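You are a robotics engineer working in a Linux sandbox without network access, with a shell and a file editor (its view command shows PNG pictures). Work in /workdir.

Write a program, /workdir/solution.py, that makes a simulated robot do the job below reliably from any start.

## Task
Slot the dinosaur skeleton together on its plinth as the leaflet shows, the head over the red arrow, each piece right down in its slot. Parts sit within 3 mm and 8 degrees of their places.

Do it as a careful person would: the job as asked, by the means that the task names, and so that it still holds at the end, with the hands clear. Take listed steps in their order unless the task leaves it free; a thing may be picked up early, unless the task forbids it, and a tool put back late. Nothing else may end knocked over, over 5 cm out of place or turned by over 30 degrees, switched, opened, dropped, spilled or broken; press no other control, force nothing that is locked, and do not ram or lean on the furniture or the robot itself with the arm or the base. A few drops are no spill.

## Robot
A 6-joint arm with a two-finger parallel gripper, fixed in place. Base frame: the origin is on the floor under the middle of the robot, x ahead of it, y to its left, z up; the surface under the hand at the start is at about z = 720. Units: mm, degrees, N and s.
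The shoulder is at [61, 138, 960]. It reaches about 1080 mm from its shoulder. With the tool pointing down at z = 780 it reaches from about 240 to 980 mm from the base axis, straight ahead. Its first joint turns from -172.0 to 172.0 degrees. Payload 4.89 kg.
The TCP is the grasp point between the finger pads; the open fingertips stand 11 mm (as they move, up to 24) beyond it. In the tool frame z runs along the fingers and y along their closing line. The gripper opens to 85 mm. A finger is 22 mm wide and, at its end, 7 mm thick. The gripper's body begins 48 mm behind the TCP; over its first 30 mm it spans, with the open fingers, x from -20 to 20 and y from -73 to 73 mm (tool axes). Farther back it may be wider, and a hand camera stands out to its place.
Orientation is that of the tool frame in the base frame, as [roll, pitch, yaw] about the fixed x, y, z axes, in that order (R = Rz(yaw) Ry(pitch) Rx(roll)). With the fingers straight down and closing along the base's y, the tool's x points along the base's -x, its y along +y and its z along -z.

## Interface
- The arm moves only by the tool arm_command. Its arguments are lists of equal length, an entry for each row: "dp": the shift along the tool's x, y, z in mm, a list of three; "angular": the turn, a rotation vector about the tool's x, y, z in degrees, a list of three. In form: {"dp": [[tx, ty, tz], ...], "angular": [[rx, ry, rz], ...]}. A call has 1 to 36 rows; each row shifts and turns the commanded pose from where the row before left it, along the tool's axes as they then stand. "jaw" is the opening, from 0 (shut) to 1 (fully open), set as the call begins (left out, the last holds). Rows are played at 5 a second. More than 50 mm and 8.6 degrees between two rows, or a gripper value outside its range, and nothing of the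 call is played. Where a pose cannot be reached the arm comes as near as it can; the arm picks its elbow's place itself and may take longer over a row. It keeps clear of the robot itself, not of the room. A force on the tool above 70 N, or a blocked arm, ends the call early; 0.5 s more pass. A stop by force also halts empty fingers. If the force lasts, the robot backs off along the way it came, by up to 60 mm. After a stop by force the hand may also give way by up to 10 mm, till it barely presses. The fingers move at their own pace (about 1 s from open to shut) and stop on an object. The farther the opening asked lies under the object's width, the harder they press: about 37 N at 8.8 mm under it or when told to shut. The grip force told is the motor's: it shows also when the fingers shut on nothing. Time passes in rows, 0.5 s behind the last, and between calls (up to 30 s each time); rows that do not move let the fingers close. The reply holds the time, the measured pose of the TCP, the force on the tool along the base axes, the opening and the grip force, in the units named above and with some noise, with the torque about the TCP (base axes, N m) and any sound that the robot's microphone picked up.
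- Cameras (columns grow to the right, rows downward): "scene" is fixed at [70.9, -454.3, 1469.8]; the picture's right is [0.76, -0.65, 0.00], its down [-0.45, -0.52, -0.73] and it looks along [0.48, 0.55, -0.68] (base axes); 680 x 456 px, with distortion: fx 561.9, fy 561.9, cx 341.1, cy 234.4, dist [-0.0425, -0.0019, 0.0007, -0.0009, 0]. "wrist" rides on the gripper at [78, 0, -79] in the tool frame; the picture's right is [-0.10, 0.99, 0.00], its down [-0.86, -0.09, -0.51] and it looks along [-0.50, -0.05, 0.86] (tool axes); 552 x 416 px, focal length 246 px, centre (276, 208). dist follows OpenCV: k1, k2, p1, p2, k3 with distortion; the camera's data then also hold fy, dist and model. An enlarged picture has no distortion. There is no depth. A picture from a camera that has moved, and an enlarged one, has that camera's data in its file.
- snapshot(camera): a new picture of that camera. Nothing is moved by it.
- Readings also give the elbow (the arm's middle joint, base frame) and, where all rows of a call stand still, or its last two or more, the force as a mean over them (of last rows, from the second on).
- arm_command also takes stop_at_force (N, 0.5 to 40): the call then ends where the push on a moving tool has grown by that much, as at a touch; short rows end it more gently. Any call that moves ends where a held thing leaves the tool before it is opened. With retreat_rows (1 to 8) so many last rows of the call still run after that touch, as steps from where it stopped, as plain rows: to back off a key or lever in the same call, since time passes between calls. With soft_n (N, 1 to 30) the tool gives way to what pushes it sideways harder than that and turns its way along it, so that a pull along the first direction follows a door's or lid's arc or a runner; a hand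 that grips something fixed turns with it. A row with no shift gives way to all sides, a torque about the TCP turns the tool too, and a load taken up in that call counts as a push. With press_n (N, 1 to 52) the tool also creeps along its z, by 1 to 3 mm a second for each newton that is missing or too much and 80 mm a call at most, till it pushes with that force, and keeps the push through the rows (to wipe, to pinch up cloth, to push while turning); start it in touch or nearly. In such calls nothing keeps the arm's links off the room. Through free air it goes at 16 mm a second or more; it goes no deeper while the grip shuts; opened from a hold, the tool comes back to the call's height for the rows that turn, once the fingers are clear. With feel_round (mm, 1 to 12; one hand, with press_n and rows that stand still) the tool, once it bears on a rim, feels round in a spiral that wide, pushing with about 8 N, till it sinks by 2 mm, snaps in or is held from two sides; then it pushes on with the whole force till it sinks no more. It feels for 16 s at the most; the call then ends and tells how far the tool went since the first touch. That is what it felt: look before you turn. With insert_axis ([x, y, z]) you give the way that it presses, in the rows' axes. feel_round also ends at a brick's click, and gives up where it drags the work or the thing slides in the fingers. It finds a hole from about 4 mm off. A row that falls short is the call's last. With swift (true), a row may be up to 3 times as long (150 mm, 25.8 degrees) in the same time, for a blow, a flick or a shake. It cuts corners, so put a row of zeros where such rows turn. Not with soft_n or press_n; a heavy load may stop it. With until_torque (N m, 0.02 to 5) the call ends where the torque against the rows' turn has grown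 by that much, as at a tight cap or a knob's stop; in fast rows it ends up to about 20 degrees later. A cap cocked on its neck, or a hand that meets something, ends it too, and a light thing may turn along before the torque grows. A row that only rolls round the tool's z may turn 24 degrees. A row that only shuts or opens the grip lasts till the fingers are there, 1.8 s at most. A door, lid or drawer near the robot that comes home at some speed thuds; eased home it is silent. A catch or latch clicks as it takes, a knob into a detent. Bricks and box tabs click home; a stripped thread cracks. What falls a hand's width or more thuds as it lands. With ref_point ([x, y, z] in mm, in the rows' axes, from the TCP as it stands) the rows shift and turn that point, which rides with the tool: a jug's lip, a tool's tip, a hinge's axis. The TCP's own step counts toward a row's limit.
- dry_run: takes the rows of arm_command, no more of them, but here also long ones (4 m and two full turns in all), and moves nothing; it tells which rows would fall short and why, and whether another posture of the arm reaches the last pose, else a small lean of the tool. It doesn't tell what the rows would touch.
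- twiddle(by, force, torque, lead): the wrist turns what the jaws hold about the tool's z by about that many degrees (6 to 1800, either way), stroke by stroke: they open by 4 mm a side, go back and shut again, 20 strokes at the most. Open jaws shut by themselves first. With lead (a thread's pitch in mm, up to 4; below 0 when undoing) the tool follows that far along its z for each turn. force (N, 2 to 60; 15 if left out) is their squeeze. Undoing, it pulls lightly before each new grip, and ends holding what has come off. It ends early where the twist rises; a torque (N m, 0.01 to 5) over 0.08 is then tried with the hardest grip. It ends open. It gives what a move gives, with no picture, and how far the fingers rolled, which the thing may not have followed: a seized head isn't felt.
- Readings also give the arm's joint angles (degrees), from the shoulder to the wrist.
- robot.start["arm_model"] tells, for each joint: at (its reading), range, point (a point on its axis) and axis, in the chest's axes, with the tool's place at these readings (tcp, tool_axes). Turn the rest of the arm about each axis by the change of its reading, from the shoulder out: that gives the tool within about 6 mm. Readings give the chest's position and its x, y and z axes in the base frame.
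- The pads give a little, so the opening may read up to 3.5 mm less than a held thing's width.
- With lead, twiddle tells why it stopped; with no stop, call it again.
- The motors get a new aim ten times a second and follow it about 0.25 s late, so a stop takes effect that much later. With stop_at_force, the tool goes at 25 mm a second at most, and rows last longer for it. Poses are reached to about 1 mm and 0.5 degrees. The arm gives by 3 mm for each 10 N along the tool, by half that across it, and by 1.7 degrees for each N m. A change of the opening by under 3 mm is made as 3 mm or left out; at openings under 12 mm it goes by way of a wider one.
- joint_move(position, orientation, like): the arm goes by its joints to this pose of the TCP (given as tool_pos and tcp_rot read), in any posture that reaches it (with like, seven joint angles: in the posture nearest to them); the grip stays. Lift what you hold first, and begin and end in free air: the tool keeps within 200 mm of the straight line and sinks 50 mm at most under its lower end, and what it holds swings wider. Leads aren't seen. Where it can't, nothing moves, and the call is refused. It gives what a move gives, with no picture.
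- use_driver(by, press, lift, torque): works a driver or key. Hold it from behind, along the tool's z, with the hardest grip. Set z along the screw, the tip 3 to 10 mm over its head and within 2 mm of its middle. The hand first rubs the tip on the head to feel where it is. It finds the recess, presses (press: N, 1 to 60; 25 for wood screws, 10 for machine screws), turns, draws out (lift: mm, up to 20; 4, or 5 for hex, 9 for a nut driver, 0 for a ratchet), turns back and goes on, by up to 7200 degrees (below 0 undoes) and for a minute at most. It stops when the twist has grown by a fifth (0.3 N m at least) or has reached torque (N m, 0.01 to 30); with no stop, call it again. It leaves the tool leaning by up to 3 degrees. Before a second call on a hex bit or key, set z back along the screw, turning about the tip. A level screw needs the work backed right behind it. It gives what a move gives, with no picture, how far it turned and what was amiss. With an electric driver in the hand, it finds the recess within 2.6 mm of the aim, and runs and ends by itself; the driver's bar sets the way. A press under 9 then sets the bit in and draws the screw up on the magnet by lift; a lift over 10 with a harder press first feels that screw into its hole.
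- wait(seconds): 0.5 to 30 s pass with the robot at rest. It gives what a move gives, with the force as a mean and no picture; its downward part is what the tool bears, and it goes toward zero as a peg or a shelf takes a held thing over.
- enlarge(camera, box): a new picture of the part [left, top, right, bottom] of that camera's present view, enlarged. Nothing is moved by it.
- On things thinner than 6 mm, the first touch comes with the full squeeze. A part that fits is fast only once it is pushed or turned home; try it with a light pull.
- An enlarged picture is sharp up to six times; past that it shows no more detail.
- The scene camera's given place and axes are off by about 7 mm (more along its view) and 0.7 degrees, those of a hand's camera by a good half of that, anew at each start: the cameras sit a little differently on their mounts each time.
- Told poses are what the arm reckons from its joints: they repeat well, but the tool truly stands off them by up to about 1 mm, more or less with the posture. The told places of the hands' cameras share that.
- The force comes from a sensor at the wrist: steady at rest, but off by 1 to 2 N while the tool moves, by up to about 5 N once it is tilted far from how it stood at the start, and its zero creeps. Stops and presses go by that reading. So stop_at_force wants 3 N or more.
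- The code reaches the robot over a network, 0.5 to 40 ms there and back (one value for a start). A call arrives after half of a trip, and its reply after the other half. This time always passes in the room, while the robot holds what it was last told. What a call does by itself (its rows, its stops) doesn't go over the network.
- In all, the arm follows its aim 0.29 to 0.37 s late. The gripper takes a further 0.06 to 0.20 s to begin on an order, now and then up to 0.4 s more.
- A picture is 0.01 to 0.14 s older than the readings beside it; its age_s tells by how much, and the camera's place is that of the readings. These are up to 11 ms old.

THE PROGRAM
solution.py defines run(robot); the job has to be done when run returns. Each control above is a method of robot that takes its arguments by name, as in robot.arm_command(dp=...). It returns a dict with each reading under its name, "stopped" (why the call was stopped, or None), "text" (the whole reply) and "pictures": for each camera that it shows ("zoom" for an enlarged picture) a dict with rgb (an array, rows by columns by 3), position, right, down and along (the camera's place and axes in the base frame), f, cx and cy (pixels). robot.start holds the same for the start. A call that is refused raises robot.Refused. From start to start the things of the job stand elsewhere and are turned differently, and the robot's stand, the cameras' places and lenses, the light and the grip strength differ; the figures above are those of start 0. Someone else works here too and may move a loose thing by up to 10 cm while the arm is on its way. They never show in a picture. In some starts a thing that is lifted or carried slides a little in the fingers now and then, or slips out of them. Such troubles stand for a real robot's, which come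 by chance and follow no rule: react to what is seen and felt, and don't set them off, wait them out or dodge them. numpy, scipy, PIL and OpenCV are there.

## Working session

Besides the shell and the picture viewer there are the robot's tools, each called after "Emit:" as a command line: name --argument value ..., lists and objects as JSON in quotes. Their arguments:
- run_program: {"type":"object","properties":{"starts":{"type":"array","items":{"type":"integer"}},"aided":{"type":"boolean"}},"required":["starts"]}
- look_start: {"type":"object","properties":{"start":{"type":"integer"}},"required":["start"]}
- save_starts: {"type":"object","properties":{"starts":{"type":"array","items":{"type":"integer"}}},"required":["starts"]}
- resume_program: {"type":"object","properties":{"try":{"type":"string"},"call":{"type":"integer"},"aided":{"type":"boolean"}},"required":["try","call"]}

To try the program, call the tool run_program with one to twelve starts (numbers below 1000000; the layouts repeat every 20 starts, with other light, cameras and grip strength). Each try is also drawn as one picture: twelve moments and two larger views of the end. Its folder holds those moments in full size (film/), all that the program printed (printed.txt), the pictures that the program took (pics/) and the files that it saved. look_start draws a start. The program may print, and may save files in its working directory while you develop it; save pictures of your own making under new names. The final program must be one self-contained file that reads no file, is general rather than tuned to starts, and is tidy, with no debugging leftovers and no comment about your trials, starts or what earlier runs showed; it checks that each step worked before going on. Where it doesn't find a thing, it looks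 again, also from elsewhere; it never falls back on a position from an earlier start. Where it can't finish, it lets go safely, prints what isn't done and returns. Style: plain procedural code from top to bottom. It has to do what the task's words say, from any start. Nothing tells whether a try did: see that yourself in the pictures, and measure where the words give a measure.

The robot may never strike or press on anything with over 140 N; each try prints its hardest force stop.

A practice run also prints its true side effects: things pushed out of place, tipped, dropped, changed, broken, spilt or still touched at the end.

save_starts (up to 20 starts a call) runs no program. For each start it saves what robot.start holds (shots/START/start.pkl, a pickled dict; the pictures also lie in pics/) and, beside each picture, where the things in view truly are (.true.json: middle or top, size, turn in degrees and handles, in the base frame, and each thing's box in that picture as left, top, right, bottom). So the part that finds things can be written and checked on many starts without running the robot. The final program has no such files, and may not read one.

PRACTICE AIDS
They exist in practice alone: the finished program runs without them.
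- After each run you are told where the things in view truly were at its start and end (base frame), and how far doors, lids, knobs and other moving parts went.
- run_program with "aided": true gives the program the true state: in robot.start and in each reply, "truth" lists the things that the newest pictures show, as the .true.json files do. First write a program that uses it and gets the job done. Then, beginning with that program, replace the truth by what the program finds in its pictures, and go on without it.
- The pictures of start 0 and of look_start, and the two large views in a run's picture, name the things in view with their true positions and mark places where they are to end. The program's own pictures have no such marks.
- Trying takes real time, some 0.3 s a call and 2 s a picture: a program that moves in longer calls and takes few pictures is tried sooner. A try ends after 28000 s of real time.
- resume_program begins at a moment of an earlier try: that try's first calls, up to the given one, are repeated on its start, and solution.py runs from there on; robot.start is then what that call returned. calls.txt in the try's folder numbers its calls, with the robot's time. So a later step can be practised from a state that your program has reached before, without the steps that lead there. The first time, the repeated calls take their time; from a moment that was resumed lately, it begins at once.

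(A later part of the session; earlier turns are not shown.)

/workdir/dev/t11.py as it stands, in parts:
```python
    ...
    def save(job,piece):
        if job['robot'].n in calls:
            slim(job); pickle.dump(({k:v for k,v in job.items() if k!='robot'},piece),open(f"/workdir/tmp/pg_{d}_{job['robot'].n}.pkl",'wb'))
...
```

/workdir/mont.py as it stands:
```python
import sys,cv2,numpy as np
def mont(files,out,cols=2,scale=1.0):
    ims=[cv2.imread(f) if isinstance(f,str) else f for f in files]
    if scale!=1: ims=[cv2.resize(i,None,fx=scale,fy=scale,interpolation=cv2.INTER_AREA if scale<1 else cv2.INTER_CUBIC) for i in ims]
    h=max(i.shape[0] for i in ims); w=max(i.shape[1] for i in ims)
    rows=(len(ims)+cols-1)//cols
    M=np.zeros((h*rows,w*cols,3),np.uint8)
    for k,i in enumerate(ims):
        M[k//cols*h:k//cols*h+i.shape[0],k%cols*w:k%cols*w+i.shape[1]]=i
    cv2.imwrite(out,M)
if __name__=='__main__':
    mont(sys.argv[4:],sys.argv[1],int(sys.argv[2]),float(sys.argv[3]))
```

```bash
cd /workdir && cat src/70*
```

```text
# ---------------------------------------------------------------- planning grips and ways

def hip_of(job, leg):
    """The end of a placed leg's slot."""
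    return apply(placing_of(job, leg, None), crossings(leg["kind"], 0).max() * Y)


def seat_of(job, piece):
    """Where a piece is to end, given where the parts beneath it now stand."""
    kind, along, scale = piece["kind"], piece["along"], job["scale"]
    built = {body["kind"]: body["pose"] for body in job["skeleton"]}
    floor = built["plinth"] @ shift(0, 0, (PLINTH_SIZE[2] / 2 - PLINTH_SLOT_DEPTH) * scale)
    if kind in LEGS:
        return floor @ shift(along * scale, 0, 0) @ pose(np.c_[Y, Z, X])
    if kind == "backbone":
        hip = scale * crossings("foreleg", 0).max()
        fore, hind = apply(inverse(floor), [hip_of(job, leg) for leg in job["skeleton"][1:3]])
        along, across, _ = (fore + hind) / 2
        place = shift(0 if "backbone" in built else along, across, hip)
        return floor @ place @ turn(heading(fore - hind) * Z) @ turn(90 * X)
    foot = crossings("backbone", along).max() - crossings(kind, 0).min()
    return built["backbone"] @ shift(along * scale, foot * scale, 0) @ turn(90 * Y)


def map_surroundings(job, piece):
    """Notes points on all that stands round a piece, and the board's largest free spots."""
    ground, dark, seen = grid_points(job, 8), 0, 0
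    for view in job["survey"]:
        _, saturation, value = hsv_of(view)
        pixels, clear = project(view, ground)[0], uncovered(job, view)
        dark = dark + look_up(clear * (saturation < 0.3) * (value < 0.45), pixels)
        seen = seen + look_up(clear, pixels)
    inset = (np.array(BOARD_SIZE) / 2 - abs(apply(inverse(job["work"]), ground)[..., :2])).min(2)
    racks = ((2 * dark < seen) & (inset > 22)).astype(np.uint8)
    racks = cv2.morphologyEx(racks, cv2.MORPH_OPEN, np.ones((3, 3))) > 0
    leaflet = [(LEAFLET_FOOT + z / 2, y, z) for y in range(-340, 341, 12) for z in range(30, 270, 12)]
    room = cv2.distanceTransform(((2 * dark > seen) & (inset > 0)).astype(np.uint8), cv2.DIST_L2, 3)
    rim = (room > 0) & (room < 5) & (inset < 35)
    points = [ground[::2, ::2][racks[::2, ::2]], ground[rim] - 10 * Z, apply(job["work"], leaflet)]
    for body in without(job["skeleton"] + job["loose"], piece):
        shape = KIT[body["kind"]]
        points.append(apply(placing_of(job, body, None),
                            np.vstack([shape["edges"][::3, 0], shape["face"] + shape["half"] * Z])))
    job["obstacles"], job["spots"] = np.vstack(points), []
    for _ in range(3):
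        job["spots"].append(ground.reshape(-1, 3)[room.argmax()] - 8 * Z)
        room[np.linalg.norm(ground - job["spots"][-1], axis=2) < 120] = 0


def struck(points, plates):
    """Which of the points lie in one of these plates."""
    hit = np.zeros(len(points), bool)
    for shape, placing in plates:
        near = np.flatnonzero(abs((points - placing[:3, 3]) @ placing[:3, 2]) < shape["half"])
        local = apply(inverse(placing), points[near])[:, :2]
        boxed = ((local > shape["low"]) & (local < shape["high"])).all(1)
        hit[near[boxed]] |= inside(shape, local[boxed])
    return hit


def clashes(points, plates, floor):
    """How many of the points lie in these plates; reaching under the floor counts as many."""
    lowest = min(placing[2, 3] + (shape["sides"][0] @ placing[2, :2]).min()
                 - shape["half"] * abs(placing[2, 2]) for shape, placing in plates)
    return struck(points, plates).sum() + 200 * (lowest < floor)


def lean_of(tool):
    return np.degrees(np.arccos(np.clip(-tool[2, 2], -1, 1)))


def awkwardness(job, piece, grip, place):
    """What speaks against having the hand at this grip while the piece rests at a place."""
    tool = place @ inverse(grip["held"])
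    yaw = abs(wrapped(tool_yaw(tool) - heading(job["work"][:3, 0])))
    if lean_of(tool) > STEEPEST_LEAN or yaw > 135:
        return np.inf
    lowest = corners_of(job, dict(piece, pose=place, held=False))[:, 2].min()
    floor, back = min(job["work"][2, 3] - 5, lowest - 8), tool @ shift(0, 0, -grip["approach"])
    stages = (tool, back, shift(0, 0, 40) @ back, shift(0, 0, 80) @ back)
    return yaw / 100 + sum(clashes(job["obstacles"], arm_plates(stage, grip["opening"], 2), floor)
                           for stage in stages)


def squared(place):
    """The upright axes that are nearest to a standing piece's."""
    return turn((heading(place[:3, 2]) + 90) * Z) @ turn(90 * X)


def between_pads(tool, place):
    """A piece's pose in the tool frame once the pads have squared and centred it."""
    held = inverse(tool) @ place
    pivot = apply(inverse(held), 12 * Z) * (1, 1, 0)
    normal, up = Y * np.sign(held[1, 2]), unit(held[:3, 1] * (1, 0, 1))
    return pose(np.c_[np.cross(up, normal), up, normal], apply(held, pivot) * (1, 0, 1)) @ shift(*-pivot)


def pinches_of(kind):
    mirrored = [(-x, y, -angle, width) for x, y, angle, width in PINCHES[kind] if x]
    return PINCHES[kind] + (mirrored if kind != "backbone" else [])


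def face_grips(job, piece):
    """The grips on a piece's faces; with those from its top it can be slotted in.

    Where the piece lies flatter than the tool can lean, the jaws take it askew and square it.
    """
    kind, place, scale, grips = piece["kind"], piece["pose"], job["scale"], []
    axes = squared(place) if upright(piece) else pose(place[:3, :3])
    holds = list(product(GRIPS[kind], (0, -15, 15, -30, 30), [True]))
    holds += product([pinch[:2] for pinch in pinches_of(kind)], range(-180, 180, 20), [False])
    for (point, lean, final), way, opening in product(holds, (1, -1), (22, 13)):
        depth = ((KIT[kind]["outline"] - point) @ turn(lean * Z)[:2, 1]).max() * scale
        tips = (shift(*apply(place, np.append(point, 0) * scale)) @ axes @ turn(lean * Z)
                @ pose(np.c_[way * X, way * Z, -Y]))
        askew = max(lean_of(tips) - STEEPEST_LEAN + 1, 0)
        tips = nudged(tips, np.array([0, 0, 0, np.copysign(askew, tips[2, 1]), 0, 0]), -depth / 2 * Z)
        if depth < 60 and askew < 37:
            grips.append({"held": shift(0, 0, fingertip_reach(THICKNESS)) @ inverse(tips) @ place,
                          "final": final, "width": THICKNESS, "approach": depth + 10,
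                          "opening": opening + depth * np.sin(np.radians(askew)),
                          "cost": (abs(lean) / 10 if final else 8) + 4 * (opening < 22) + askew / 5})
    return grips


def edge_grip(job, place, pinch, lean, way):
    """A pinch on a fallen piece's edges, with the pads' low corners at its lower face."""
    x, y, angle, width = np.multiply(pinch, (job["scale"], job["scale"], 1, job["scale"]))
    normal, (closing, toward) = np.copysign(1, place[2, 2]) * Z, apply(turn(angle * Z), (way * X, Y))
    sine, cosine = np.sin(np.radians(lean)), np.cos(np.radians(lean))
    fingers = -cosine * normal - sine * toward
    tips = (x, y, 0) - np.clip(lean / 3.5, -11, 11) * cosine * toward + (11 * abs(sine) - 2.3) * normal
    tips = pose(np.c_[np.cross(closing, fingers), closing, fingers], tips)
    return {"held": shift(0, 0, fingertip_reach(width)) @ inverse(tips), "final": False,
            "width": width, "approach": 30, "opening": min(width + 11, 85), "cost": 8 + abs(x) / 20}


def edge_grips(job, piece):
    leans = (0, 20, -20, 35, -35, 48, -48, 65, -65, 85, -85)
    return [edge_grip(job, piece["pose"], *choice)
            for choice in product(pinches_of(piece["kind"]), leans, (1, -1))]


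def held_pose(tool, piece, grip):
    """A loose piece's pose in the tool frame once the jaws have shut on it."""
    if grip["width"] == THICKNESS:
        return between_pads(tool, piece["pose"])
    return inverse(tool) @ piece["pose"]


def resting_places(job, piece):
    """Where a piece can be put down for a better grip, each with a cost.

    A cross piece goes on a free spot. The backbone is too long for that: it is laid across the legs.
    """
    kind, shape, places = piece["kind"], KIT[piece["kind"]], []
    spots, axes, yaws = job["spots"], pose(job["work"][:3, :3]), range(0, 360, 45)
    if kind == "backbone":
        spots = [np.mean([apply(placing_of(job, leg, None), KIT[leg["kind"]]["high"][1] * Y)
                          for leg in job["skeleton"][1:3]], 0)]
        axes, yaws = pose(job["plinth"]["pose"][:3, :3]), (0, 180)
    for (cost, tilt, roll), yaw, spot in product(RESTING_POSTURES, yaws, spots):
        posture = axes @ turn(yaw * Z) @ turn(tilt * X) @ turn(roll * Z)
        x, y, _ = apply(posture, shape["face"].mean(0))
        foot = apply(posture, shape["edges"][:, 0])[:, 2].min()
        place = shift(*spot - job["scale"] * np.array([x, y, foot])) @ posture
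        if tilt % 180 == 0:
            next_grips = [edge_grip(job, place, PINCHES[kind][0], 48, way) for way in (1, -1)]
            cost += min(15, *(awkwardness(job, piece, grip, place) for grip in next_grips))
        if tilt % 180 == 0 or kind != "backbone":
            places.append((cost, place))
    return places


def cheapest(options, extra_cost, count):
    """The cheapest few of some (cost, option) pairs once an extra cost is added to each."""
    found = []
    for cost, option in sorted(options, key=lambda entry: entry[0]):
        if sum(other <= cost for other, _ in found) < count:
            found.append((cost + extra_cost(option), option))
    return [entry for entry in sorted(found, key=lambda entry: entry[0])[:count] if entry[0] < 150]


def grip_plans(job, piece):
    """Grips on a loose piece, the best first; each has a resting place unless it is final."""
    def cost_of(grip):
        tool = piece["pose"] @ inverse(grip["held"])
        failures = sum(gap_between(tool, other) < 10 for other in job["failed grips"])
        return 12 * failures + awkwardness(job, piece, grip, piece["pose"])

    grips = [(grip["cost"], grip) for grip in face_grips(job, piece) + edge_grips(job, piece)]
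    places, plans = resting_places(job, piece), []
    for cost, grip in cheapest(grips, cost_of, 8 if upright(piece) else 60):
        ends = [(0, None)] if grip["final"] else cheapest(
            places, lambda place: awkwardness(job, piece, grip, place), 3)
        plans += [(cost + extra, dict(grip, place=place)) for extra, place in ends]
    return cheapest(plans, lambda plan: 0, 40)


def plan_grip(job, piece):
    """The best grip on a loose piece that the arm can reach, with its route; None if there is none."""
    map_surroundings(job, piece)
    lift = max(job["work"][2, 3] + CARRYING_HEIGHT - corners_of(job, piece)[:, 2].min(), 22)
    for _c, grip in grip_plans(job, piece):
        tool = piece["pose"] @ inverse(grip["held"])
        carried = dict(piece, pose=held_pose(tool, piece, grip), width=grip["width"])
        if grip["final"]:
            end = tool_for(job, carried, HOVER)
        else:
            end = shift(0, 0, CARRYING_HEIGHT) @ grip["place"] @ inverse(carried["pose"])
        note("plan", _c, grip["final"], grip["width"], grip["opening"], "lean", lean_of(tool), lean_of(end), "yaw", tool_yaw(tool), tool_yaw(end), apply(inverse(job["work"]), end[:3, 3]))  #D
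        if in_reach(job, tool, end, shift(0, 0, -HOVER) @ end):
            for route in low_routes(job, carried, shift(0, 0, lift) @ tool, end):
                if in_reach(job, tool, *route):
                    return dict(grip, tool=tool, lift=lift, route=route)
    return None


def low_routes(job, piece, start, end):
    """Routes that carry a held piece from start to end as low as the things about allow, best first."""
    board, loop = job["work"][2, 3], KIT[piece["kind"]]["outline"] * job["scale"]
    outline = apply(piece["pose"], np.insert(loop, 2, 0, 1))

    def plates(tool, margin):
        load = [(plate(loop, THICKNESS + 2 * margin), tool @ piece["pose"] @ shift(*margin * way))
                for way in (X, -X, -Y)]
        return load + arm_plates(tool, piece["width"], margin / 2)

    apart = {margin: job["obstacles"][~struck(job["obstacles"], plates(start, margin))]
             for margin in (2, 8)}

    def crowding(tool):
        return sum(clashes(apart[margin], plates(tool, margin), board) for margin in apart)

    def at_height(tool, height):
        return shift(0, 0, board + height - apply(tool, outline)[:, 2].min()) @ tool

    def in_lane(tool, lane):
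        across = apply(inverse(job["work"]) @ tool, outline)[:, 0].mean()
        return shift(*(lane - across) * job["work"][:3, 0]) @ tool

    ways = [[start, pose(start[:3, :3], end[:3, 3]), end]]
    ways += [[start, in_lane(tool, lane), in_lane(end, lane), in_lane(end, max(lane, -115)), end]
             for lane in LANES for tool in (start, pose(end[:3, :3], start[:3, 3]))]
    routes = []
    for way in ways:
        cost, poses = 0, [start]
        for first, last in zip(way, way[1:]):
            path = path_between(*(at_height(tool, CARRYING_HEIGHT) for tool in (first, last)), 9, 3)
            rise = max(start[2, 3] - path[0][2, 3], 0) if first is start else 0
            while rise < 200 and any(crowding(shift(0, 0, rise) @ tool) for tool in path[::-1]):
                rise += 8
            corners = [at_height(tool, CARRYING_HEIGHT + rise) for tool in (first, last)]
            cost += len(path) * (1 + rise / 30) ** 2
            cost += 20 * sum(map(crowding, path_between(poses[-1], corners[0], 30)))
            poses += corners
        routes.append((-cost, [tool for before, tool in zip(poses, poses[1:] + [end])
                               if gap_between(before, tool) > 0.5 or tool is end]))
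    note("route", [-c for c, _ in routes])  #D
    return [route for _, route in best_first(routes)]


# ---------------------------------------------------------------- taking and putting down

def holding(job, piece):
    return -4 < job["reading"]["opening"] - piece["width"] < (3 if piece["width"] < 7 else 6)


def withdraw(job, opening):
    """Opens the jaws and draws the fingers back the way they point."""
    set_jaws(job, opening)
    move(job, tool_pose(job) @ shift(0, 0, -45), step=8)


def still_there(job, piece):
    """Looks at a piece from just over it, and betters its pose by that view."""
    view = look(job, "wrist", corners_of(job, piece))
    if not view:
        return False
    refine(job, [piece], piece["views"] + [view], [free(piece, [2, 1, 2, 1, 2, 0.7])], (6, 4, 2))
    seen = dict(piece)
    job["loose"] = without(job["loose"], piece)
    refine(job, [seen], [view], [free(seen, [1, 1, 1, 1, 1, 0.7])], (6, 4, 2))
    there = support(job, seen, [view]) > 0.3
    note("seen", support(job, seen, [view]), distance(piece["kind"], seen["pose"], piece["pose"]), bodies=[seen], views=[view], job=job)  #D
    job["loose"].append(piece)
    return there


def grasp(job, piece, grip):
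    """Brings the fingers round a loose piece and shuts them; False if they do not hold it then."""
    back = shift(0, 0, -grip["approach"])
    if not (travel(job, grip["tool"] @ back, settle=2, jaw=grip["opening"] / 85)
            and still_there(job, piece)):
        job["failed grips"].append(grip["tool"])
        return False
    tool = pose(grip["tool"][:3, :3], (piece["pose"] @ inverse(grip["held"]))[:3, 3])
    if grip["width"] > THICKNESS:
        swing = fingertip_reach(grip["width"]) - fingertip_reach(grip["opening"])
        if move(job, tool @ shift(0, 0, swing - 3), step=3, stop_at_force=4):
            move(job, tool @ shift(0, 0, swing + 3), step=0.7, stop_at_force=3)
    else:
        swing = 0
        move(job, tool @ back, tool, step=5, stop_at_force=6)
    touched = bool(job["reading"]["stopped"])
    note("  touch", touched, six(inverse(tool) @ tool_pose(job)), job["reading"]["force"])  #D
    if (inverse(tool) @ tool_pose(job))[2, 3] > (swing - 2.5 if swing else 4 - 0.4 * grip["approach"]):
        if touched or swing:
            move(job, tool_pose(job) @ shift(0, 0, -swing - touched))
        set_jaws(job, 0)
        note("grip", job["reading"]["opening"], job["reading"]["gripper_force"], job["reading"]["force"], six(inverse(tool) @ tool_pose(job)))  #D
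        if job["reading"]["opening"] > grip["width"] - 4:
            return True
    job["failed grips"].append(tool)
    withdraw(job, grip["opening"])
    return False


def carry(job, piece, route):
    """Follows a route with the held piece; where that is barred, it goes over everything."""
    if holding(job, piece) and not move(job, *route, settle=2) and holding(job, piece):
        travel(job, route[-1], load=110, settle=2)


def fetch(job, piece, grip):
    """Takes a loose piece and carries it over its slot or resting place; False if it is not there."""
    if not grasp(job, piece, grip):
        return False
    rest, tool = piece["pose"], tool_pose(job)
    piece.update(pose=held_pose(tool, piece, grip), held=True, width=grip["width"])
    move_by(job, grip["lift"] * Z, step=8 if holding(job, piece) else 2)
    note("  up", job["reading"]["opening"], job["reading"]["force"])  #D
    carry(job, piece, grip["route"])
    note("lift", job["reading"]["opening"], apply(inverse(job["work"]), tool_pose(job)[:3, 3]), (job["reading"]["stopped"] or "")[:60])  #D
    if holding(job, piece):
        return True
    piece.update(pose=rest, held=False)
    if job["reading"]["opening"] > grip["width"]:
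        move(job, tool, step=3, stop_at_force=5)
        withdraw(job, grip["opening"])
    return False


def put_down(job, piece, place, opening):
    """Lowers the held piece onto its resting place and lets go."""
    views, pads = both_views(job, corners_of(job, piece), 20), apply(inverse(piece["pose"]), 20 * Z)
    _b = piece["pose"]  #D
    spans = np.array([3, 3, 3, 8, 2, 3] if piece["kind"] == "backbone" else [3, 3, 3, 8, 6, 10])
    align(job, piece, views, spans, pads)
    refine(job, [piece], views, [free(piece, spans / 2, pads)], (6, 4, 3, 2, 2))
    note("inhand", [support(job, piece, [v]) for v in views], six(inverse(_b) @ piece["pose"]), bodies=[piece], views=views, job=job)  #D
    tool = place @ inverse(piece["pose"])
    if move(job, shift(0, 0, 4) @ tool, step=4, stop_at_force=4):
        move(job, shift(0, 0, -4) @ tool, step=0.6, stop_at_force=3)
    note("down", (tool_pose(job) - tool)[:3, 3], turn_of(inverse(tool) @ tool_pose(job)), job["reading"]["force"])  #D
    piece.update(pose=tool_pose(job) @ piece["pose"], held=False)
    withdraw(job, opening)
```

```bash
cd /workdir && cat src/80* src/90*
```

```text
# ---------------------------------------------------------------- measuring the skeleton

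def both_views(job, points, margin):
    cameras = ["wrist", "scene"] if job["scene usable"] else ["wrist"]
    return [view for view in (look(job, camera, points, margin) for camera in cameras) if view]


def shows(job, body, views):
    return any(support(job, body, [view]) > 0.5 for view in views)


def carry_along(job, number, before):
    """Moves the later parts of the skeleton as this part has moved from the pose before."""
    for body in job["skeleton"][number + 1:]:
        if not body["held"]:
            body["pose"] = job["skeleton"][number]["pose"] @ inverse(before) @ body["pose"]


def track_plinth(job):
    """Measures the plinth anew; False if it does not show near its place."""
    plinth, before = job["plinth"], job["plinth"]["pose"]
    views = both_views(job, corners_of(job, plinth), 20)
    align(job, plinth, views, [8, 8, 0, 0, 0, 3], count=1500)
    refine(job, [plinth], views, [free(plinth, [3, 3, 0.3, 0.01, 0.01, 2]),
                                  free(job["mounts"]["scene"], [0.4, 0.4, 0.4, 1e-3, 1e-3, 1e-3])])
    carry_along(job, 0, before)
    note("plinth", [support(job, plinth, [v]) for v in views], six(inverse(before) @ plinth["pose"])[[0, 1, 2, 5]], bodies=[plinth], views=views, job=job)  #D
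    return support(job, plinth, views) > 0.5


def locate_plinth(job):
    """Follows the plinth, which stands loose, and seeks it if it has gone; False if it is not found.

    The tool ends where it stood against the plinth.
    """
    plinth, scale, scene = job["plinth"], job["scale"], job["mounts"]["scene"]["pose"]
    station, height = inverse(plinth["pose"]) @ tool_pose(job), plinth["pose"][2, 3]
    if track_plinth(job):
        return True
    job["mounts"]["scene"]["pose"] = scene
    travel(job, job["work"] @ pointing_down((0, 0, 320), 0), load=110, settle=2)
    found = find_plinth(job, height + scale * PLINTH_SIZE[2] / 2)
    job["scale"], before = scale, plinth["pose"]
    if found:
        plinth["pose"] = shift(*found["pose"][:2, 3], height) @ turn(heading(found["pose"][:3, 0]) * Z)
        carry_along(job, 0, before)
    travel(job, plinth["pose"] @ station, load=110, settle=2)
    return track_plinth(job)


def overhangs(piece):
    """Whether a piece's place is beyond the legs, so that a push on it rocks the backbone."""
    return abs(piece["along"]) > LEG_PLACE


def hip_at(job, end):
    """The backbone's joint with a leg, in the backbone's axes; end is positive toward the head."""
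    return np.sign(end) * LEG_PLACE * job["scale"] * X


def follow_backbone(job, end, rock=4):
    """Refits the backbone, which may have rocked by so many degrees on the leg at one end."""
    backbone = job["skeleton"][3]
    before, hip = backbone["pose"], hip_at(job, end)
    views = both_views(job, corners_of(job, backbone), 10 + 2 * rock)
    align(job, backbone, views, rock * np.array([0.6, 0.2, 0, 0, 0.2, 1]), hip, count=200 * rock)
    refine(job, [backbone], views, [free(backbone, [2, 0.7, 0.2, 0.5, 0.5, 2], hip)], (4, 2, 2))
    carry_along(job, 3, before)
    note("    bb", off_seat(job, backbone, hip), off_seat(job, backbone, -hip), [support(job, backbone, [v]) for v in views], bodies=[backbone], views=views, job=job)  #D
    return views


def measure_joint(job, piece, doubt):
    """Measures how the piece sits in the fingers, and the parts beneath that it slots into.

    It may have slid by doubt times the usual. False if one of them does not show.
    """
    bearers = job["skeleton"][1:3] if piece["kind"] == "backbone" else job["skeleton"][3:4]
    bodies, corners = [piece] + bearers, corners_of(job, piece)
    views = both_views(job, np.vstack([corners, corners - 35 * Z]), 20)
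    pads, before = apply(inverse(piece["pose"]), 15 * Z), [body["pose"] for body in bodies]
    align(job, piece, views[-1:], doubt * np.array([5, 5, 0, 0, 0, 8]), pads, 3000 * doubt)
    freedoms = [free(piece, [3, 3, 0.3, 0.3, 0.15, 3], pads)]
    freedoms += [free(body, [0.5, 0.2, 0.3, 0.8, 0.15, 0.15]) for body in bearers]
    refine(job, bodies, views, freedoms, (6, 4, 3, 2, 2))
    for b, b0 in zip(bodies, before): note("joint", b["kind"], [support(job, b, [v]) for v in views], six(inverse(b0) @ b["pose"]))  #D
    note(None, bodies=bodies, views=views, job=job)  #D
    if all(shows(job, body, views) for body in bodies):
        return True
    for body, place in zip(bodies, before):
        body["pose"] = place
    return False


def joint_of(job, piece):
    """The point, in a piece's axes, that comes to bear on its seat."""
    if piece["kind"] in (*LEGS, "backbone"):
        return np.zeros(3)
    return crossings(piece["kind"], 0).min() * job["scale"] * Y


def off_seat(job, piece, point=None):
    """How far a piece's joint stands from its seat: sideways, up the slot and out of its plane."""
    point = joint_of(job, piece) if point is None else point
    place = tool_pose(job) @ piece["pose"] if piece["held"] else piece["pose"]
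    return apply(inverse(seat_of(job, piece)) @ place, point) - point


# ---------------------------------------------------------------- slotting a piece in

def tool_for(job, piece, height):
    """The tool pose that holds a piece so far over its seat; a symmetric one may face either way."""
    place = seat_of(job, piece) @ shift(0, height, 0)
    turns = (0,) if piece["kind"] == "backbone" else (0, 180)
    ahead = heading(job["work"][:3, 0])
    return min((place @ turn(angle * Y) @ inverse(piece["pose"]) for angle in turns),
               key=lambda tool: abs(wrapped(tool_yaw(tool) - ahead)))


def load_on(job, piece):
    """The force on the held piece, in the axes of its seat."""
    return (job["reading"]["force"] - job["idle force"]) @ seat_of(job, piece)[:3, :3]


def _state(job, piece, what):  #D
    note("  " + what, off_seat(job, piece), load_on(job, piece), np.degrees(seat_of(job, piece)[2, 2]), (job["reading"]["stopped"] or "")[:50])  #D
def enter_plinth(job, piece):
    """Gets a leg's feet into their slot, which has no lead-in; False if they stay on its rim.

    The leg leans, so that the low edge of its feet dips into the slot. Under a light push it slides
    up to the slot's wall and is then righted.
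    """
    rim = PLINTH_SLOT_DEPTH * job["scale"]
    mouth = tool_for(job, piece, rim + 1.5) @ piece["pose"]
    rows = [(-1.8, 10)] * 5 + [(offset, 10) for offset in np.linspace(-1.2, 4, 9)]
    rows += zip(np.linspace(4, 0.5, 11), np.linspace(10, 0, 11))
    poses = [mouth @ shift(0, 0, offset) @ turn(lean * X) @ inverse(piece["pose"])
             for offset, lean in rows]
    move(job, poses[0], step=5)
    move(job, *poses[1:], settle=3, press_n=4.5)
    _state(job, piece, "enter")  #D
    return off_seat(job, piece)[1] < rim - 1.5


def enter_joint(job, piece):
    """Lowers the held piece halfway into its joint; False if it meets the rim instead."""
    move(job, tool_for(job, piece, JOINT_DEPTH + 3), step=5)
    move(job, tool_for(job, piece, 13), step=1.5, stop_at_force=12)
    _state(job, piece, "enter")  #D
    return off_seat(job, piece)[1] < 18


def stroke(job, piece, depth):
    """Moves the held piece so far down its slot, giving way to side loads.

    Where the push rocks the backbone, the hand leans and shifts with it, or the piece would jam.
    """
    tool, seat = tool_pose(job), seat_of(job, piece)
    joint, across = apply(tool @ piece["pose"], joint_of(job, piece)), seat[:3, 0]
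    aside, lean = np.clip(0.2 * load_on(job, piece), -0.8, 0.8), 0
    if overhangs(piece):
        swing = off_seat(job, job["skeleton"][3], piece["along"] * X)[2]
        aside += np.clip([0.5 * swing, 0, -0.7 * off_seat(job, piece)[2]], -1.5, 1.5)
        lean = across @ turn_of(tool_for(job, piece, 0) @ inverse(tool))
    step = seat[:3, :3] @ (aside[0], -depth, aside[2])
    move(job, shift(*(joint + step)) @ turn(lean * across) @ shift(*-joint) @ tool)


def push_home(job, piece):
    """Pushes the held piece down its tight slot in short strokes, until it bears on its seat."""
    longest, deepest, hardest = (2.2, -0.3, 17) if overhangs(piece) else (2.5, -1.2, 25)
    last_gap = last_push = np.inf
    for _ in range(40):
        push = load_on(job, piece)[1]
        if push * (abs(piece["along"]) - LEG_PLACE) > ROCKING_TORQUE:
            follow_backbone(job, piece["along"])
        _state(job, piece, "push")  #D
        gap = off_seat(job, piece)[1]
        bears = gap < 1.3 and last_gap - gap < 0.4 and (push > last_push + 1 or overhangs(piece))
        if bears or gap < deepest or push > hardest or not holding(job, piece):
            return
        stroke(job, piece, np.clip(gap, 1.2, longest))
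        last_gap, last_push = gap, push


def ease_off(job, piece):
    """Takes the push off a seated piece, and leads a rocked backbone back down to its other leg."""
    if not overhangs(piece):
        move_by(job, ARM_GIVE * max(load_on(job, piece)[1] - 4, 0) * Z)
        return
    backbone, relief = job["skeleton"][3], shift(0, 0, ARM_GIVE * (load_on(job, piece)[1] - 1))
    before, seat = backbone["pose"], seat_of(job, backbone)
    rock = np.clip(0.7 * turn_of(inverse(seat) @ before)[2], -5.5, 5.5)
    backbone["pose"] = nudged(seat, np.array([0, 0, 0, 0, 0, rock]), hip_at(job, piece["along"]))
    carry_along(job, 3, before)
    move(job, relief @ backbone["pose"] @ inverse(before) @ tool_pose(job), step=1.5)
    _state(job, piece, "ease")  #D


def free_opening(piece):
    """How far the jaws can open round a piece that stands among its neighbours."""
    return 10 if piece["kind"].endswith("rib") else 13


def let_go(job, piece):
    """Leaves a piece in its slot and draws the fingers off it."""
    piece.update(pose=tool_pose(job) @ piece["pose"], held=False)
    set_jaws(job, free_opening(piece))
    move_by(job, 45 * piece["pose"][:3, 1], step=8, settle=0)


def slot_in(job, piece):
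    """Pushes the piece that is held over its slot home and lets go; False if it does not go in."""
    enter = enter_plinth if piece["kind"] in LEGS else enter_joint
    for attempt in range(1, 5):
        if not (holding(job, piece) and locate_plinth(job)):
            break
        job["idle force"] = np.array(job["reading"]["force"])
        if measure_joint(job, piece, attempt) and enter(job, piece):
            push_home(job, piece)
            ease_off(job, piece)
            let_go(job, piece)
            return True
        move(job, tool_for(job, piece, HOVER), step=5, settle=2)
    return False


# ---------------------------------------------------------------- checking and pressing home

def grip_from_above(job, piece, point):
    """The tool pose with the fingertips on the faces of a placed piece, at a point in its axes."""
    ahead = heading(job["work"][:3, 0])
    yaw = ahead + wrapped(2 * (heading(piece["pose"][:3, 2]) + 90 - ahead)) / 2
    return pointing_down(apply(piece["pose"], point) + fingertip_reach(THICKNESS) * Z, yaw)


def close_on(job, piece, grip, opening):
    """Goes down to a grip on a placed piece and shuts the jaws; False if they do not hold it then."""
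    travel(job, grip @ shift(0, 0, -40), settle=2, jaw=opening / 85)
    job["idle force"], piece["width"] = np.array(job["reading"]["force"]), THICKNESS
    if move(job, grip, step=3, stop_at_force=5):
        set_jaws(job, 0)
    note("  regrip", job["reading"]["opening"], job["reading"]["force"])  #D
    if holding(job, piece):
        return True
    set_jaws(job, opening)
    move(job, grip @ shift(0, 0, -45), step=8, settle=2)
    return False


def hover_over(job, along):
    """Brings the hand camera over a place along the skeleton."""
    x, y, _ = apply(job["plinth"]["pose"], along * job["scale"] * X)
    ahead = heading(job["work"][:3, 0])
    travel(job, pointing_down((x, y, clear_height(job)), ahead), settle=2)


def reseat_backbone(job, end, views):
    """Grips the backbone's top edge over one leg, guides it into that leg and pushes it down."""
    backbone, leg, scale = job["skeleton"][3], job["skeleton"][1 if end > 0 else 2], job["scale"]
    place, seat, hip = backbone["pose"], seat_of(job, backbone), hip_at(job, end)
    align(job, leg, views, [0, 0, 0, 6, 0, 0], count=100)
    refine(job, [leg], views, [free(leg, [0.1, 0.1, 0.2, 3, 0.2, 0.05])])
    astray = (hip_of(job, leg) - apply(place, hip - 11 * scale * Y)) * (1, 1, 0)
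    aside, gap, _ = off_seat(job, backbone, hip)
    note("  leg", off_seat(job, leg, 92 * Y), astray, [support(job, leg, [v]) for v in views], bodies=[leg], views=views, job=job)  #D
    grip = grip_from_above(job, backbone, hip + 16 * scale * Y)
    if close_on(job, backbone, grip, 26):
        if gap > 9:
            move(job, shift(0, 0, 2) @ grip, shift(*(astray + 2 * Z)) @ grip, step=1.5)
            move(job, shift(*(astray + (7 - gap) * Z)) @ grip, step=1.2, stop_at_force=8)
        home = seat @ shift(-np.clip(aside / 2, -0.8, 0.8), 0, 0) @ inverse(place) @ grip
        note("  entered", (tool_pose(job) - home)[:3, 3], job["reading"]["force"], (job["reading"]["stopped"] or "")[:50])  #D
        move(job, shift(0, 0, -5.5) @ home, step=1.2, stop_at_force=18)
        note("  reseat", (tool_pose(job) - home)[:3, 3], job["reading"]["force"], (job["reading"]["stopped"] or "")[:50])  #D
        ease_off(job, backbone)
        move_by(job, (home - tool_pose(job))[:3, 3] * (1, 1, 0))
        note("  centred", (tool_pose(job) - home)[:3, 3], job["reading"]["force"])  #D
        set_jaws(job, 20)


def settle_backbone(job, end):
    """Sees that the backbone is right down in both legs, with these upright; False if it is not."""
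    backbone = job["skeleton"][3]
    for allowed in (1.2, 1.2, 1.4, 1.6, 2.0, 2.5):
        hover_over(job, -30 * np.sign(end))
        locate_plinth(job)
        views = follow_backbone(job, end, 10)
        offsets = {end: off_seat(job, backbone, hip_at(job, end)) for end in (1, -1)}
        higher = max(offsets, key=lambda end: offsets[end][1])
        note("BACK", *offsets.values())  #D
        if abs(offsets[higher][0]) < allowed and offsets[higher][1] < allowed:
            return True
        reseat_backbone(job, higher, views)
    return False


def measure_placed(job, piece):
    """Measures a placed piece against the part that it slots into; False if it does not show."""
    hover_over(job, piece["along"] + 60 * np.sign(piece["along"]))
    bearer, joint = job["skeleton"][0 if piece["kind"] in LEGS else 3], joint_of(job, piece)
    piece["pose"] = seat_of(job, piece) @ shift(0, max(off_seat(job, piece)[1], 0), 0)
    views = [dict(view, mount=dict(view["mount"]))
             for view in both_views(job, corners_of(job, piece), 40)]
    cameras = [free(view["mount"], [0.7, 0.7, 0.4, 1e-3, 1e-3, 1e-3]) for view in views]
    refine(job, [bearer], views, cameras, (4, 2))
    align(job, piece, views, [0, 5, 0.5, 5, 2, 2], joint, count=1500)
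    refine(job, [bearer, piece], views, [free(piece, [0.2, 2, 0.3, 2, 1.5, 1.5], joint), *cameras])
    note("CHECK", piece["kind"], off_seat(job, piece), turn_of(inverse(seat_of(job, piece)) @ piece["pose"]), [support(job, piece, [v]) for v in views], bodies=[piece, bearer], views=views, job=job)  #D
    return shows(job, piece, views)


def settle_piece(job, piece):
    """Sees that a placed piece is right down, and pushes again if not; False if it is not then."""
    kind, along = piece["kind"], piece["along"]
    if kind == "backbone":
        return settle_backbone(job, 1)
    for allowed in (1.8, 2.0, 2.3, 2.6):
        if overhangs(piece) and not settle_backbone(job, along):
            return False
        if not (measure_placed(job, piece) or locate_plinth(job) and measure_placed(job, piece)):
            return False
        if off_seat(job, piece)[1] < allowed:
            return True
        grip = grip_from_above(job, piece, np.append(GRIPS[kind][0], 0) * job["scale"])
        if close_on(job, piece, grip, free_opening(piece)):
            piece.update(pose=between_pads(tool_pose(job), piece["pose"]), held=True)
            push_home(job, piece)
            ease_off(job, piece)
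            let_go(job, piece)
    return False


# ---------------------------------------------------------------- the job

def engaged(job, piece):
    """Whether a piece that was found loose stands in its own slot."""
    aside, gap, astray = off_seat(job, piece)
    near = distance(piece["kind"], piece["pose"], seat_of(job, piece)) < gap + 12
    return near and gap < 20 and np.hypot(aside, astray) < 4


def handle(job, piece):
    """Slots a loose piece in, or else puts it where it can be taken better; True if it is in."""
    grip = plan_grip(job, piece)
    if not (grip and fetch(job, piece, grip)):
        return False
    if not grip["final"]:
        put_down(job, piece, grip["place"], grip["opening"])
        return False
    if slot_in(job, piece):
        return True
    if holding(job, piece):
        place = parking_place(job, piece)
        over = shift(0, 0, CARRYING_HEIGHT) @ place @ inverse(piece["pose"])
        carry(job, piece, low_routes(job, piece, tool_pose(job), over)[0])
        put_down(job, piece, place, 22)
    else:
        piece.update(pose=tool_pose(job) @ piece["pose"], held=False)
    return False


def parking_place(job, piece):
    """A free place on the board for a piece that is held upright over the skeleton."""
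    spot = apply(job["work"], -125 * X) if piece["kind"] == "backbone" else job["spots"][0]
    foot = KIT[piece["kind"]]["low"][1] * job["scale"]
    return shift(*spot - foot * Z) @ squared(tool_pose(job) @ piece["pose"])


def add_piece(job, kind, along):
    """Finds a piece of this kind and slots it in at its place; False if that cannot be done."""
    piece, job["failed grips"] = None, []
    for _ in range(12):
        lost_at = tool_pose(job)[:3, 3] if piece else None
        if not (piece and inspect(job, piece)):
            piece = find_piece(job, kind, lost_at)
        if not piece:
            return False
        piece["along"] = along
        in_its_slot = engaged(job, piece)
        if in_its_slot or handle(job, piece):
            job["loose"] = without(job["loose"], piece)
            job["skeleton"].append(piece)
            seen_home = in_its_slot and kind != "backbone" and off_seat(job, piece)[1] < 1.5
            if settle_piece(job, piece) or seen_home:
                note("DONE")  #D
                return True
            job["skeleton"].pop()
    return False


def set_up(job):
    """Finds the plinth, calibrates the cameras on it and finds the pieces; False if that fails."""
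    for _ in range(3):
        job.update(scale=1.0, mounts={"wrist": {"pose": pose()}, "scene": {"pose": pose()}})
        job["plinth"] = find_plinth(job, PLINTH_TOP_GUESS)
        if job["plinth"] and calibrate_hand_camera(job):
            job.update(work=work_frame(job), skeleton=[job["plinth"]])
            take_stock(job)
            note("scale", 1000 * job["scale"], "permille", job["scene usable"], six(job["plinth"]["pose"]))  #D
            return True
        move(job, pointing_down((450, 0, PLINTH_TOP_GUESS + 340), 0))
    return False


def run(robot):
    job = {"robot": robot, "reading": robot.start, "skeleton": [], "loose": [],
           "random": np.random.default_rng(0)}
    globals()["JOB"] = job  #D
    job["hand camera"] = inverse(tool_pose(job)) @ told_pose(robot.start["pictures"]["wrist"])
    if not set_up(job):
        print("Not done: the plinth could not be found and measured, so no piece is slotted in.")
        return
    for number, (kind, along) in enumerate(STEPS):
        if not add_piece(job, kind, along):
            print("Not slotted in:", ", ".join(kind for kind, _ in STEPS[number:]))
            break
    move_by(job, (clear_height(job) + 60 - tool_pose(job)[2, 3]) * Z)
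```

```bash
cd /workdir && cat dev/mont.py dev/x3.py dev/x4.py; ls tmp/ov | grep 252
```

```text
# ---- dev: inject drops while carrying
_carry=carry; _DROP={'rng':None,'n':{}}
DROP_P=0.6
def carry(job,piece,route):
    if _DROP['rng'] is None: _DROP['rng']=np.random.default_rng(int(abs(job['work'][:3,3].sum())*1000)+SEED)
    rng=_DROP['rng']; key=len(job['skeleton'])
    if holding(job,piece) and key not in _DROP['n']:
        _DROP['n'][key]=1
        if rng.random()<DROP_P:
            poses=[tool_pose(job)]
            for t in route: poses+=path_between(poses[-1],t,40)
            k=0 if rng.random()<0.4 else rng.integers(1,len(poses)+1)
            part=poses[:k+1]
            for first in range(0,len(part)-1,36): job['reading']=job['robot'].arm_command(**rows_of(part[first:first+37]))
            note('DROP',piece['kind'],k,len(poses),apply(inverse(job['work']),corners_of(job,piece)).min(0))
            move(job,shift(*rng.normal(0,1.2,3))@tool_pose(job)@turn(rng.normal(0,2,3)),jaw=min(1,(piece['width']+14)/85),settle=2); move_by(job,-60*tool_pose(job)[:3,2]); set_jaws(job,0)
            return
    _carry(job,piece,route)
SEED=0

# ---- dev: pinch trials on pieces lying flat
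def run(robot):
    job={"robot":robot,"reading":robot.start,"skeleton":[],"loose":[],"random":np.random.default_rng(0),"failed grips":[]}
    globals()["JOB"]=job
    job["hand camera"]=inverse(tool_pose(job))@told_pose(robot.start["pictures"]["wrist"])
    set_up(job); W=job['work']
    PINCHES['tail bone'].append((0,33,0,16))
    for kind in ('foreleg','large rib','medium rib','small rib','horns','tail bone'):
        job['loose']=[p for p in job['loose'] if p['kind']!=kind or apply(inverse(W),p['pose'][:3,3])[1]<0]; piece=find_piece(job,kind,None); piece['along']=0; home=piece['pose']; map_surroundings(job,piece)
        g=min([g for g in face_grips(job,piece) if g['cost']==0],key=lambda g:awkwardness(job,piece,g,piece['pose']))
        g['tool']=piece['pose']@inverse(g['held'])
        if not grasp(job,piece,g): continue
        held=between_pads(tool_pose(job),piece['pose']); move_by(job,30*Z,step=8)
        if kind in('foreleg','large rib'):
            travel(job,W@shift(-40,-470,2)@inverse(shift(*(inverse(W)@home)[:3,3]))@inverse(W)@home@inverse(held),load=110); withdraw(job,30); job['loose']=without(job['loose'],piece); continue
        place=W@shift(75,265,4)@turn(45*X)
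        place=min((place,place@turn(180*Y)),key=lambda p:abs(tool_yaw(p@inverse(held))))
        travel(job,place@inverse(held),load=60); withdraw(job,30)
        piece['pose']=W@shift(75,265,3); piece['merit']=0.9
        for pinch in PINCHES[kind][:{'foreleg':0,'large rib':0}.get(kind,9)]:
            for lean in ((35,48) if pinch[2]==0 and pinch[1]>10 else (20,)):
                if not inspect(job,piece):
                    piece=find_piece(job,kind,apply(W,(75,285,0)))
                    if not piece: return
                gs=[edge_grip(job,piece['pose'],pinch,lean,way) for way in (1,-1)]
                map_surroundings(job,piece)
                g=min(gs,key=lambda g:awkwardness(job,piece,g,piece['pose'])); g['tool']=piece['pose']@inverse(g['held'])
                a=awkwardness(job,piece,g,piece['pose'])
                if a>30: note('TRIAL',kind,pinch,lean,'awkward',a); continue
                if not grasp(job,piece,g): note('TRIAL',kind,pinch,lean,'FAIL'); continue
                o=[job['reading']['opening']]; T=tool_pose(job)
                move_by(job,20*Z,step=8); o.append(job['reading']['opening']); move(job,settle=20); o.append(job['reading']['opening'])
                rest=piece['pose']; piece.update(pose=inverse(T)@rest,held=True); b=piece['pose']
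                if o[-1]>2:
                    views=both_views(job,corners_of(job,piece),20); pads=apply(inverse(b),20*Z); spans=np.array([3,3,3,8,6,10]); align(job,piece,views,spans,pads); refine(job,[piece],views,[free(piece,spans/2,pads)],(6,4,3,2,2))
                note('TRIAL',kind,pinch,lean,'w',g['width'],o,six(inverse(b)@piece['pose']).round().astype(int))
                move(job,shift(0,0,1)@T,step=3,stop_at_force=5); withdraw(job,g['opening']); piece.update(pose=rest,held=False)
        if not inspect(job,piece): piece=find_piece(job,kind,apply(W,(75,285,0)))
        g=min([edge_grip(job,piece['pose'],PINCHES[kind][0],0,way) for way in (1,-1)],key=lambda g:awkwardness(job,piece,g,piece['pose'])); g['tool']=piece['pose']@inverse(g['held'])
        note('TRIAL',kind,'away',grasp(job,piece,g),job['reading']['opening']); T=tool_pose(job)
        travel(job,shift(*(apply(W,(-40,-470,15))-T[:3,3]+20*Z))@T); withdraw(job,g['opening']); job['loose']=without(job['loose'],piece)
252_inspect_0.png
252_inspect_1.png
252_inspect_2.pngcat: dev/mont.py: No such file or directory
```

```bash
cd /workdir && ls dev; python3 -c "
from PIL import Image
ims=[Image.open(f'tmp/ov/252_inspect_{i}.png') for i in range(3)]
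print([i.size for i in ims])
W=sum(i.size[0] for i in ims);H=max(i.size[1] for i in ims)
m=Image.new('RGB',(W,H));x=0
for i in ims: m.paste(i,(x,0));x+=i.size[0]
m.thumbnail((1700,900));m.save('tmp/m.png')"
```

```text
base0.py
bb.npy
bb0.py
bb1.npy
build.sh
cal0.npy
col.py
dr.py
ed.py
ev.py
halves.pkl
ik.py
lib.py
lint.py
mkmodels.py
note.py
outl.pkl
outl.py
outl2.py
ov.sh
plinth0.py
prof.py
rec.py
replay.py
score.py
state.py
survey0.py
sv.py
t1.py
t10.py
t11.py
t12.py
t2.py
t3.py
t4.py
t5.py
t6.py
t7.py
t8.py
t9.py
tr.py
vis0.py
x0.py
x1.py
x2.py
x3.py
x4.py
[(552, 416), (552, 416), (552, 416)]
```

View /workdir/tmp/m.png

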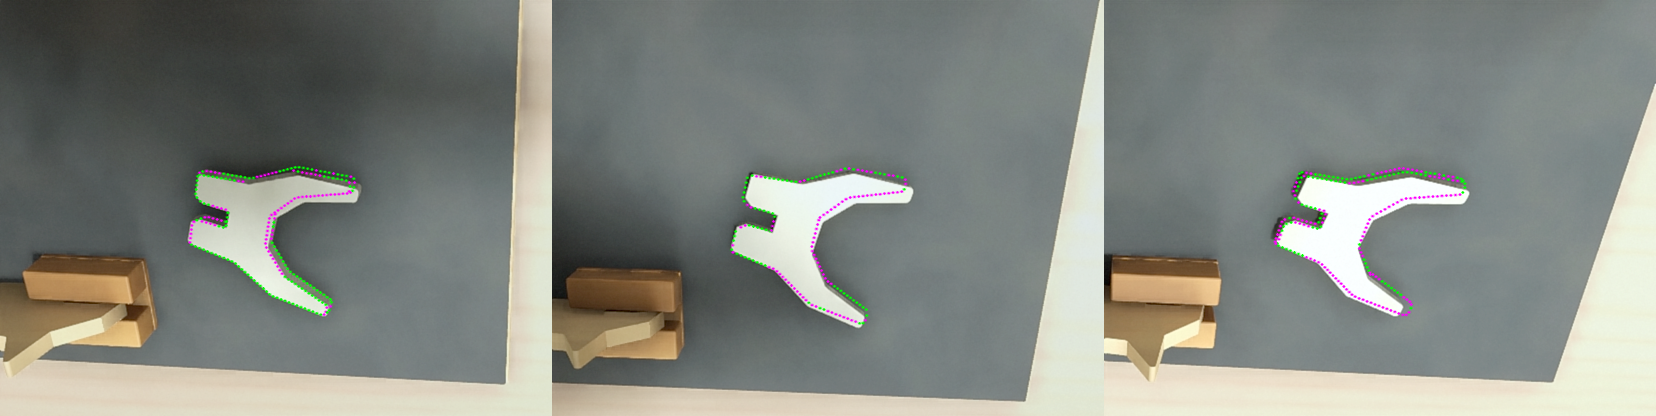

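```bash
cd /workdir && ls runs | tail -8; grep -n "inspect horns" runs/034*/notes.txt | cut -c1-170 | head -40; cat dev/replay.py dev/t11.py dev/note.py
```

```text
032_start17
032_start3
032_start4
032_start6
033_start18
033_start3
034_start18
034_start3
runs/034_start18/notes.txt:63:289 inspect horns 0.78 0.85 [-49.03 -244.46 2.93 90.23 0.75 -0.68]
runs/034_start18/notes.txt:67:303 inspect horns 0.90 0.54 [74.92 262.74 2.43 0.65 -2.08 -14.15]
runs/034_start18/notes.txt:70:334 inspect horns 0.93 0.49 [72.63 263.28 2.06 26.56 176.22 0.87]
runs/034_start18/notes.txt:71:340 inspect horns 0.69 0.33 [-102.54 237.48 9.94 12.92 67.77 19.06]
runs/034_start18/notes.txt:72:346 inspect horns 0.59 0.39 [-17.87 168.45 -5.04 -43.64 70.80 99.30]
runs/034_start18/notes.txt:73:352 inspect horns 0.62 0.32 [-99.22 230.46 1.06 25.58 65.00 37.77]
runs/034_start18/notes.txt:74:358 inspect horns 0.58 0.37 [-23.63 171.58 23.67 -43.89 57.38 86.61]
runs/034_start18/notes.txt:75:364 inspect horns 0.55 0.34 [-83.93 165.95 21.97 102.49 91.36 -26.93]
runs/034_start18/notes.txt:78:395 inspect horns 0.91 0.50 [72.73 263.24 2.52 26.51 176.34 0.76]
runs/034_start18/notes.txt:79:401 inspect horns 0.66 0.36 [-99.21 201.34 2.37 20.45 65.90 30.74]
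runs/034_start18/notes.txt:80:407 inspect horns 0.66 0.24 [-102.17 181.22 12.29 10.57 73.52 15.01]
runs/034_start18/notes.txt:81:413 inspect horns 0.59 0.32 [-33.76 169.29 6.92 0.41 17.21 116.05]
runs/034_start18/notes.txt:82:419 inspect horns 0.57 0.46 [-12.41 168.35 -5.76 89.89 -69.35 50.62]
runs/034_start18/notes.txt:83:425 inspect horns 0.58 0.36 [-32.48 162.32 9.40 -40.69 62.25 98.67]
runs/034_start18/notes.txt:86:456 inspect horns 0.89 0.57 [72.83 263.17 2.56 26.38 176.74 0.96]
runs/034_start18/notes.txt:87:462 inspect horns 0.69 0.36 [-98.70 224.84 1.22 21.08 65.47 31.89]
runs/034_start18/notes.txt:88:468 inspect horns 0.58 0.44 [-3.75 168.28 -5.05 89.39 -72.07 51.87]
runs/034_start18/notes.txt:89:474 inspect horns 0.59 0.29 [-27.35 166.63 -5.70 -24.73 50.88 112.75]
runs/034_start18/notes.txt:90:480 inspect horns 0.58 0.29 [-15.44 169.51 14.18 -12.61 36.98 100.01]
runs/034_start18/notes.txt:91:486 inspect horns 0.60 0.29 [-106.75 206.16 17.15 8.83 73.77 11.05]
runs/034_start3/notes.txt:59:238 inspect horns 0.76 0.89 [-46.42 -238.29 1.83 90.18 -0.24 0.05]
runs/034_start3/notes.txt:63:252 inspect horns 0.90 0.45 [76.59 261.85 0.57 4.72 -5.67 -12.45]
runs/034_start3/notes.txt:66:283 inspect horns 0.79 0.60 [75.56 262.02 1.94 -2.37 -1.80 -17.07]
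runs/034_start3/notes.txt:67:289 inspect horns 0.64 0.40 [-21.09 337.37 13.41 89.81 -89.35 44.96]
runs/034_start3/notes.txt:68:295 inspect horns 0.65 0.37 [-81.28 335.47 -0.46 90.56 81.13 -47.77]
runs/034_start3/notes.txt:69:301 inspect horns 0.63 0.35 [-55.79 336.83 0.75 89.68 70.08 -36.01]
runs/034_start3/notes.txt:70:307 inspect horns 0.58 0.41 [-24.51 329.02 16.31 -37.52 46.15 100.75]
runs/034_start3/notes.txt:71:313 inspect horns 0.62 0.39 [-77.18 331.66 20.22 -43.07 -21.99 -60.54]
runs/034_start3/notes.txt:74:344 inspect horns 0.79 0.62 [75.82 262.50 1.67 25.57 175.83 0.64]
runs/034_start3/notes.txt:75:350 inspect horns 0.63 0.38 [-22.87 330.83 18.03 -39.99 43.19 104.01]
runs/034_start3/notes.txt:76:356 inspect horns 0.60 0.38 [-30.94 330.14 16.75 -29.45 55.81 105.26]
runs/034_start3/notes.txt:77:362 inspect horns 0.63 0.35 [-83.46 323.78 35.71 -41.88 -21.40 -57.42]
runs/034_start3/notes.txt:78:368 inspect horns 0.62 0.39 [-80.20 333.59 3.43 82.86 90.48 -57.11]
runs/034_start3/notes.txt:79:374 inspect horns 0.61 0.38 [176.03 29.01 12.13 2.07 64.76 12.36]
runs/034_start3/notes.txt:82:405 inspect horns 0.79 0.60 [75.67 262.10 1.83 26.50 175.53 -4.05]
runs/034_start3/notes.txt:83:411 inspect horns 0.62 0.36 [-30.04 329.03 16.90 -31.31 49.09 103.61]
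runs/034_start3/notes.txt:84:417 inspect horns 0.63 0.41 [-72.74 336.57 24.99 78.50 101.81 -61.26]
runs/034_start3/notes.txt:85:423 inspect horns 0.62 0.47 [-80.73 336.29 -0.41 -48.49 -60.63 -83.28]
runs/034_start3/notes.txt:86:429 inspect horns 0.59 0.40 [-77.84 330.79 17.05 123.22 77.73 -30.57]
runs/034_start3/notes.txt:87:435 inspect horns 0.69 0.30 [103.87 -15.63 45.05 97.40 6.16 146.77]
exec(open('/workdir/dev/lib.py').read())
exec(open('/workdir/dev/note.py').read())
import os,shutil
for _f in os.environ.get("X","").split(): exec(open("/workdir/dev/"+_f+".py").read())
def replay(d,upto=None,quiet=False):
    shutil.rmtree('/workdir/tmp/ov',ignore_errors=True); os.makedirs('/workdir/tmp/ov'); _NOTE.update(dir='/workdir/tmp/ov',quiet=quiet)
    try: run(Replay(d,upto))
    except EndOfRec: pass
    return JOB
if __name__=='__main__' and len(sys.argv)>1 and sys.argv[0].endswith('replay.py'):
    replay(sys.argv[1],int(sys.argv[2]) if len(sys.argv)>2 else None,len(sys.argv)>3)
exec(open('/workdir/dev/replay.py').read())
# cache the job and piece at a plan_grip call: t11.py RUN CALL...
def slim(o):
    if isinstance(o,dict):
        for k in ('distances','hsv','evidence'): o.pop(k,None)
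        for k,v in o.items():
            if k!='robot': slim(v)
    elif isinstance(o,list):
        for v in o: slim(v)
if sys.argv[0].endswith('t11.py'):
    d=sys.argv[1]; calls=list(map(int,sys.argv[2:])); _pg=plan_grip; _lp=loose_pieces
    def save(job,piece):
        if job['robot'].n in calls:
            slim(job); pickle.dump(({k:v for k,v in job.items() if k!='robot'},piece),open(f"/workdir/tmp/pg_{d}_{job['robot'].n}.pkl",'wb'))
    def plan_grip(job,piece):
        save(job,piece); return _pg(job,piece)
    def loose_pieces(job,kind,fallen,count):
        if fallen: save(job,kind)
        return _lp(job,kind,fallen,count)
    replay(d,max(calls)+1,True)

# ---- dev notes
import os as _os
_NOTE={'n':0,'dir':None,'quiet':False}
draw=globals().get("draw")
def _fmt(v):
    if isinstance(v,(float,np.floating)): return f'{v:.2f}'
    if isinstance(v,(list,tuple,np.ndarray)): return '['+' '.join(_fmt(x) for x in v)+']'
    return str(v)
def note(*a,bodies=None,views=None,job=None,truth=None):
    n=getattr(globals().get('JOB',{}).get('robot'),'n',0)
    if a[0] is not None:
        line=f'{n} '+' '.join(_fmt(v) for v in a)
        if _NOTE['dir']:
            if not _NOTE['quiet']: print(line)
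        else: open('notes.txt','a').write(line+'\n')
    if views and _NOTE['dir']:
        for k,v in enumerate(views): cv2.imwrite(f"{_NOTE['dir']}/{n:03d}_{a[0] or 'joint'}_{k}.png",draw(job,v,bodies))
```

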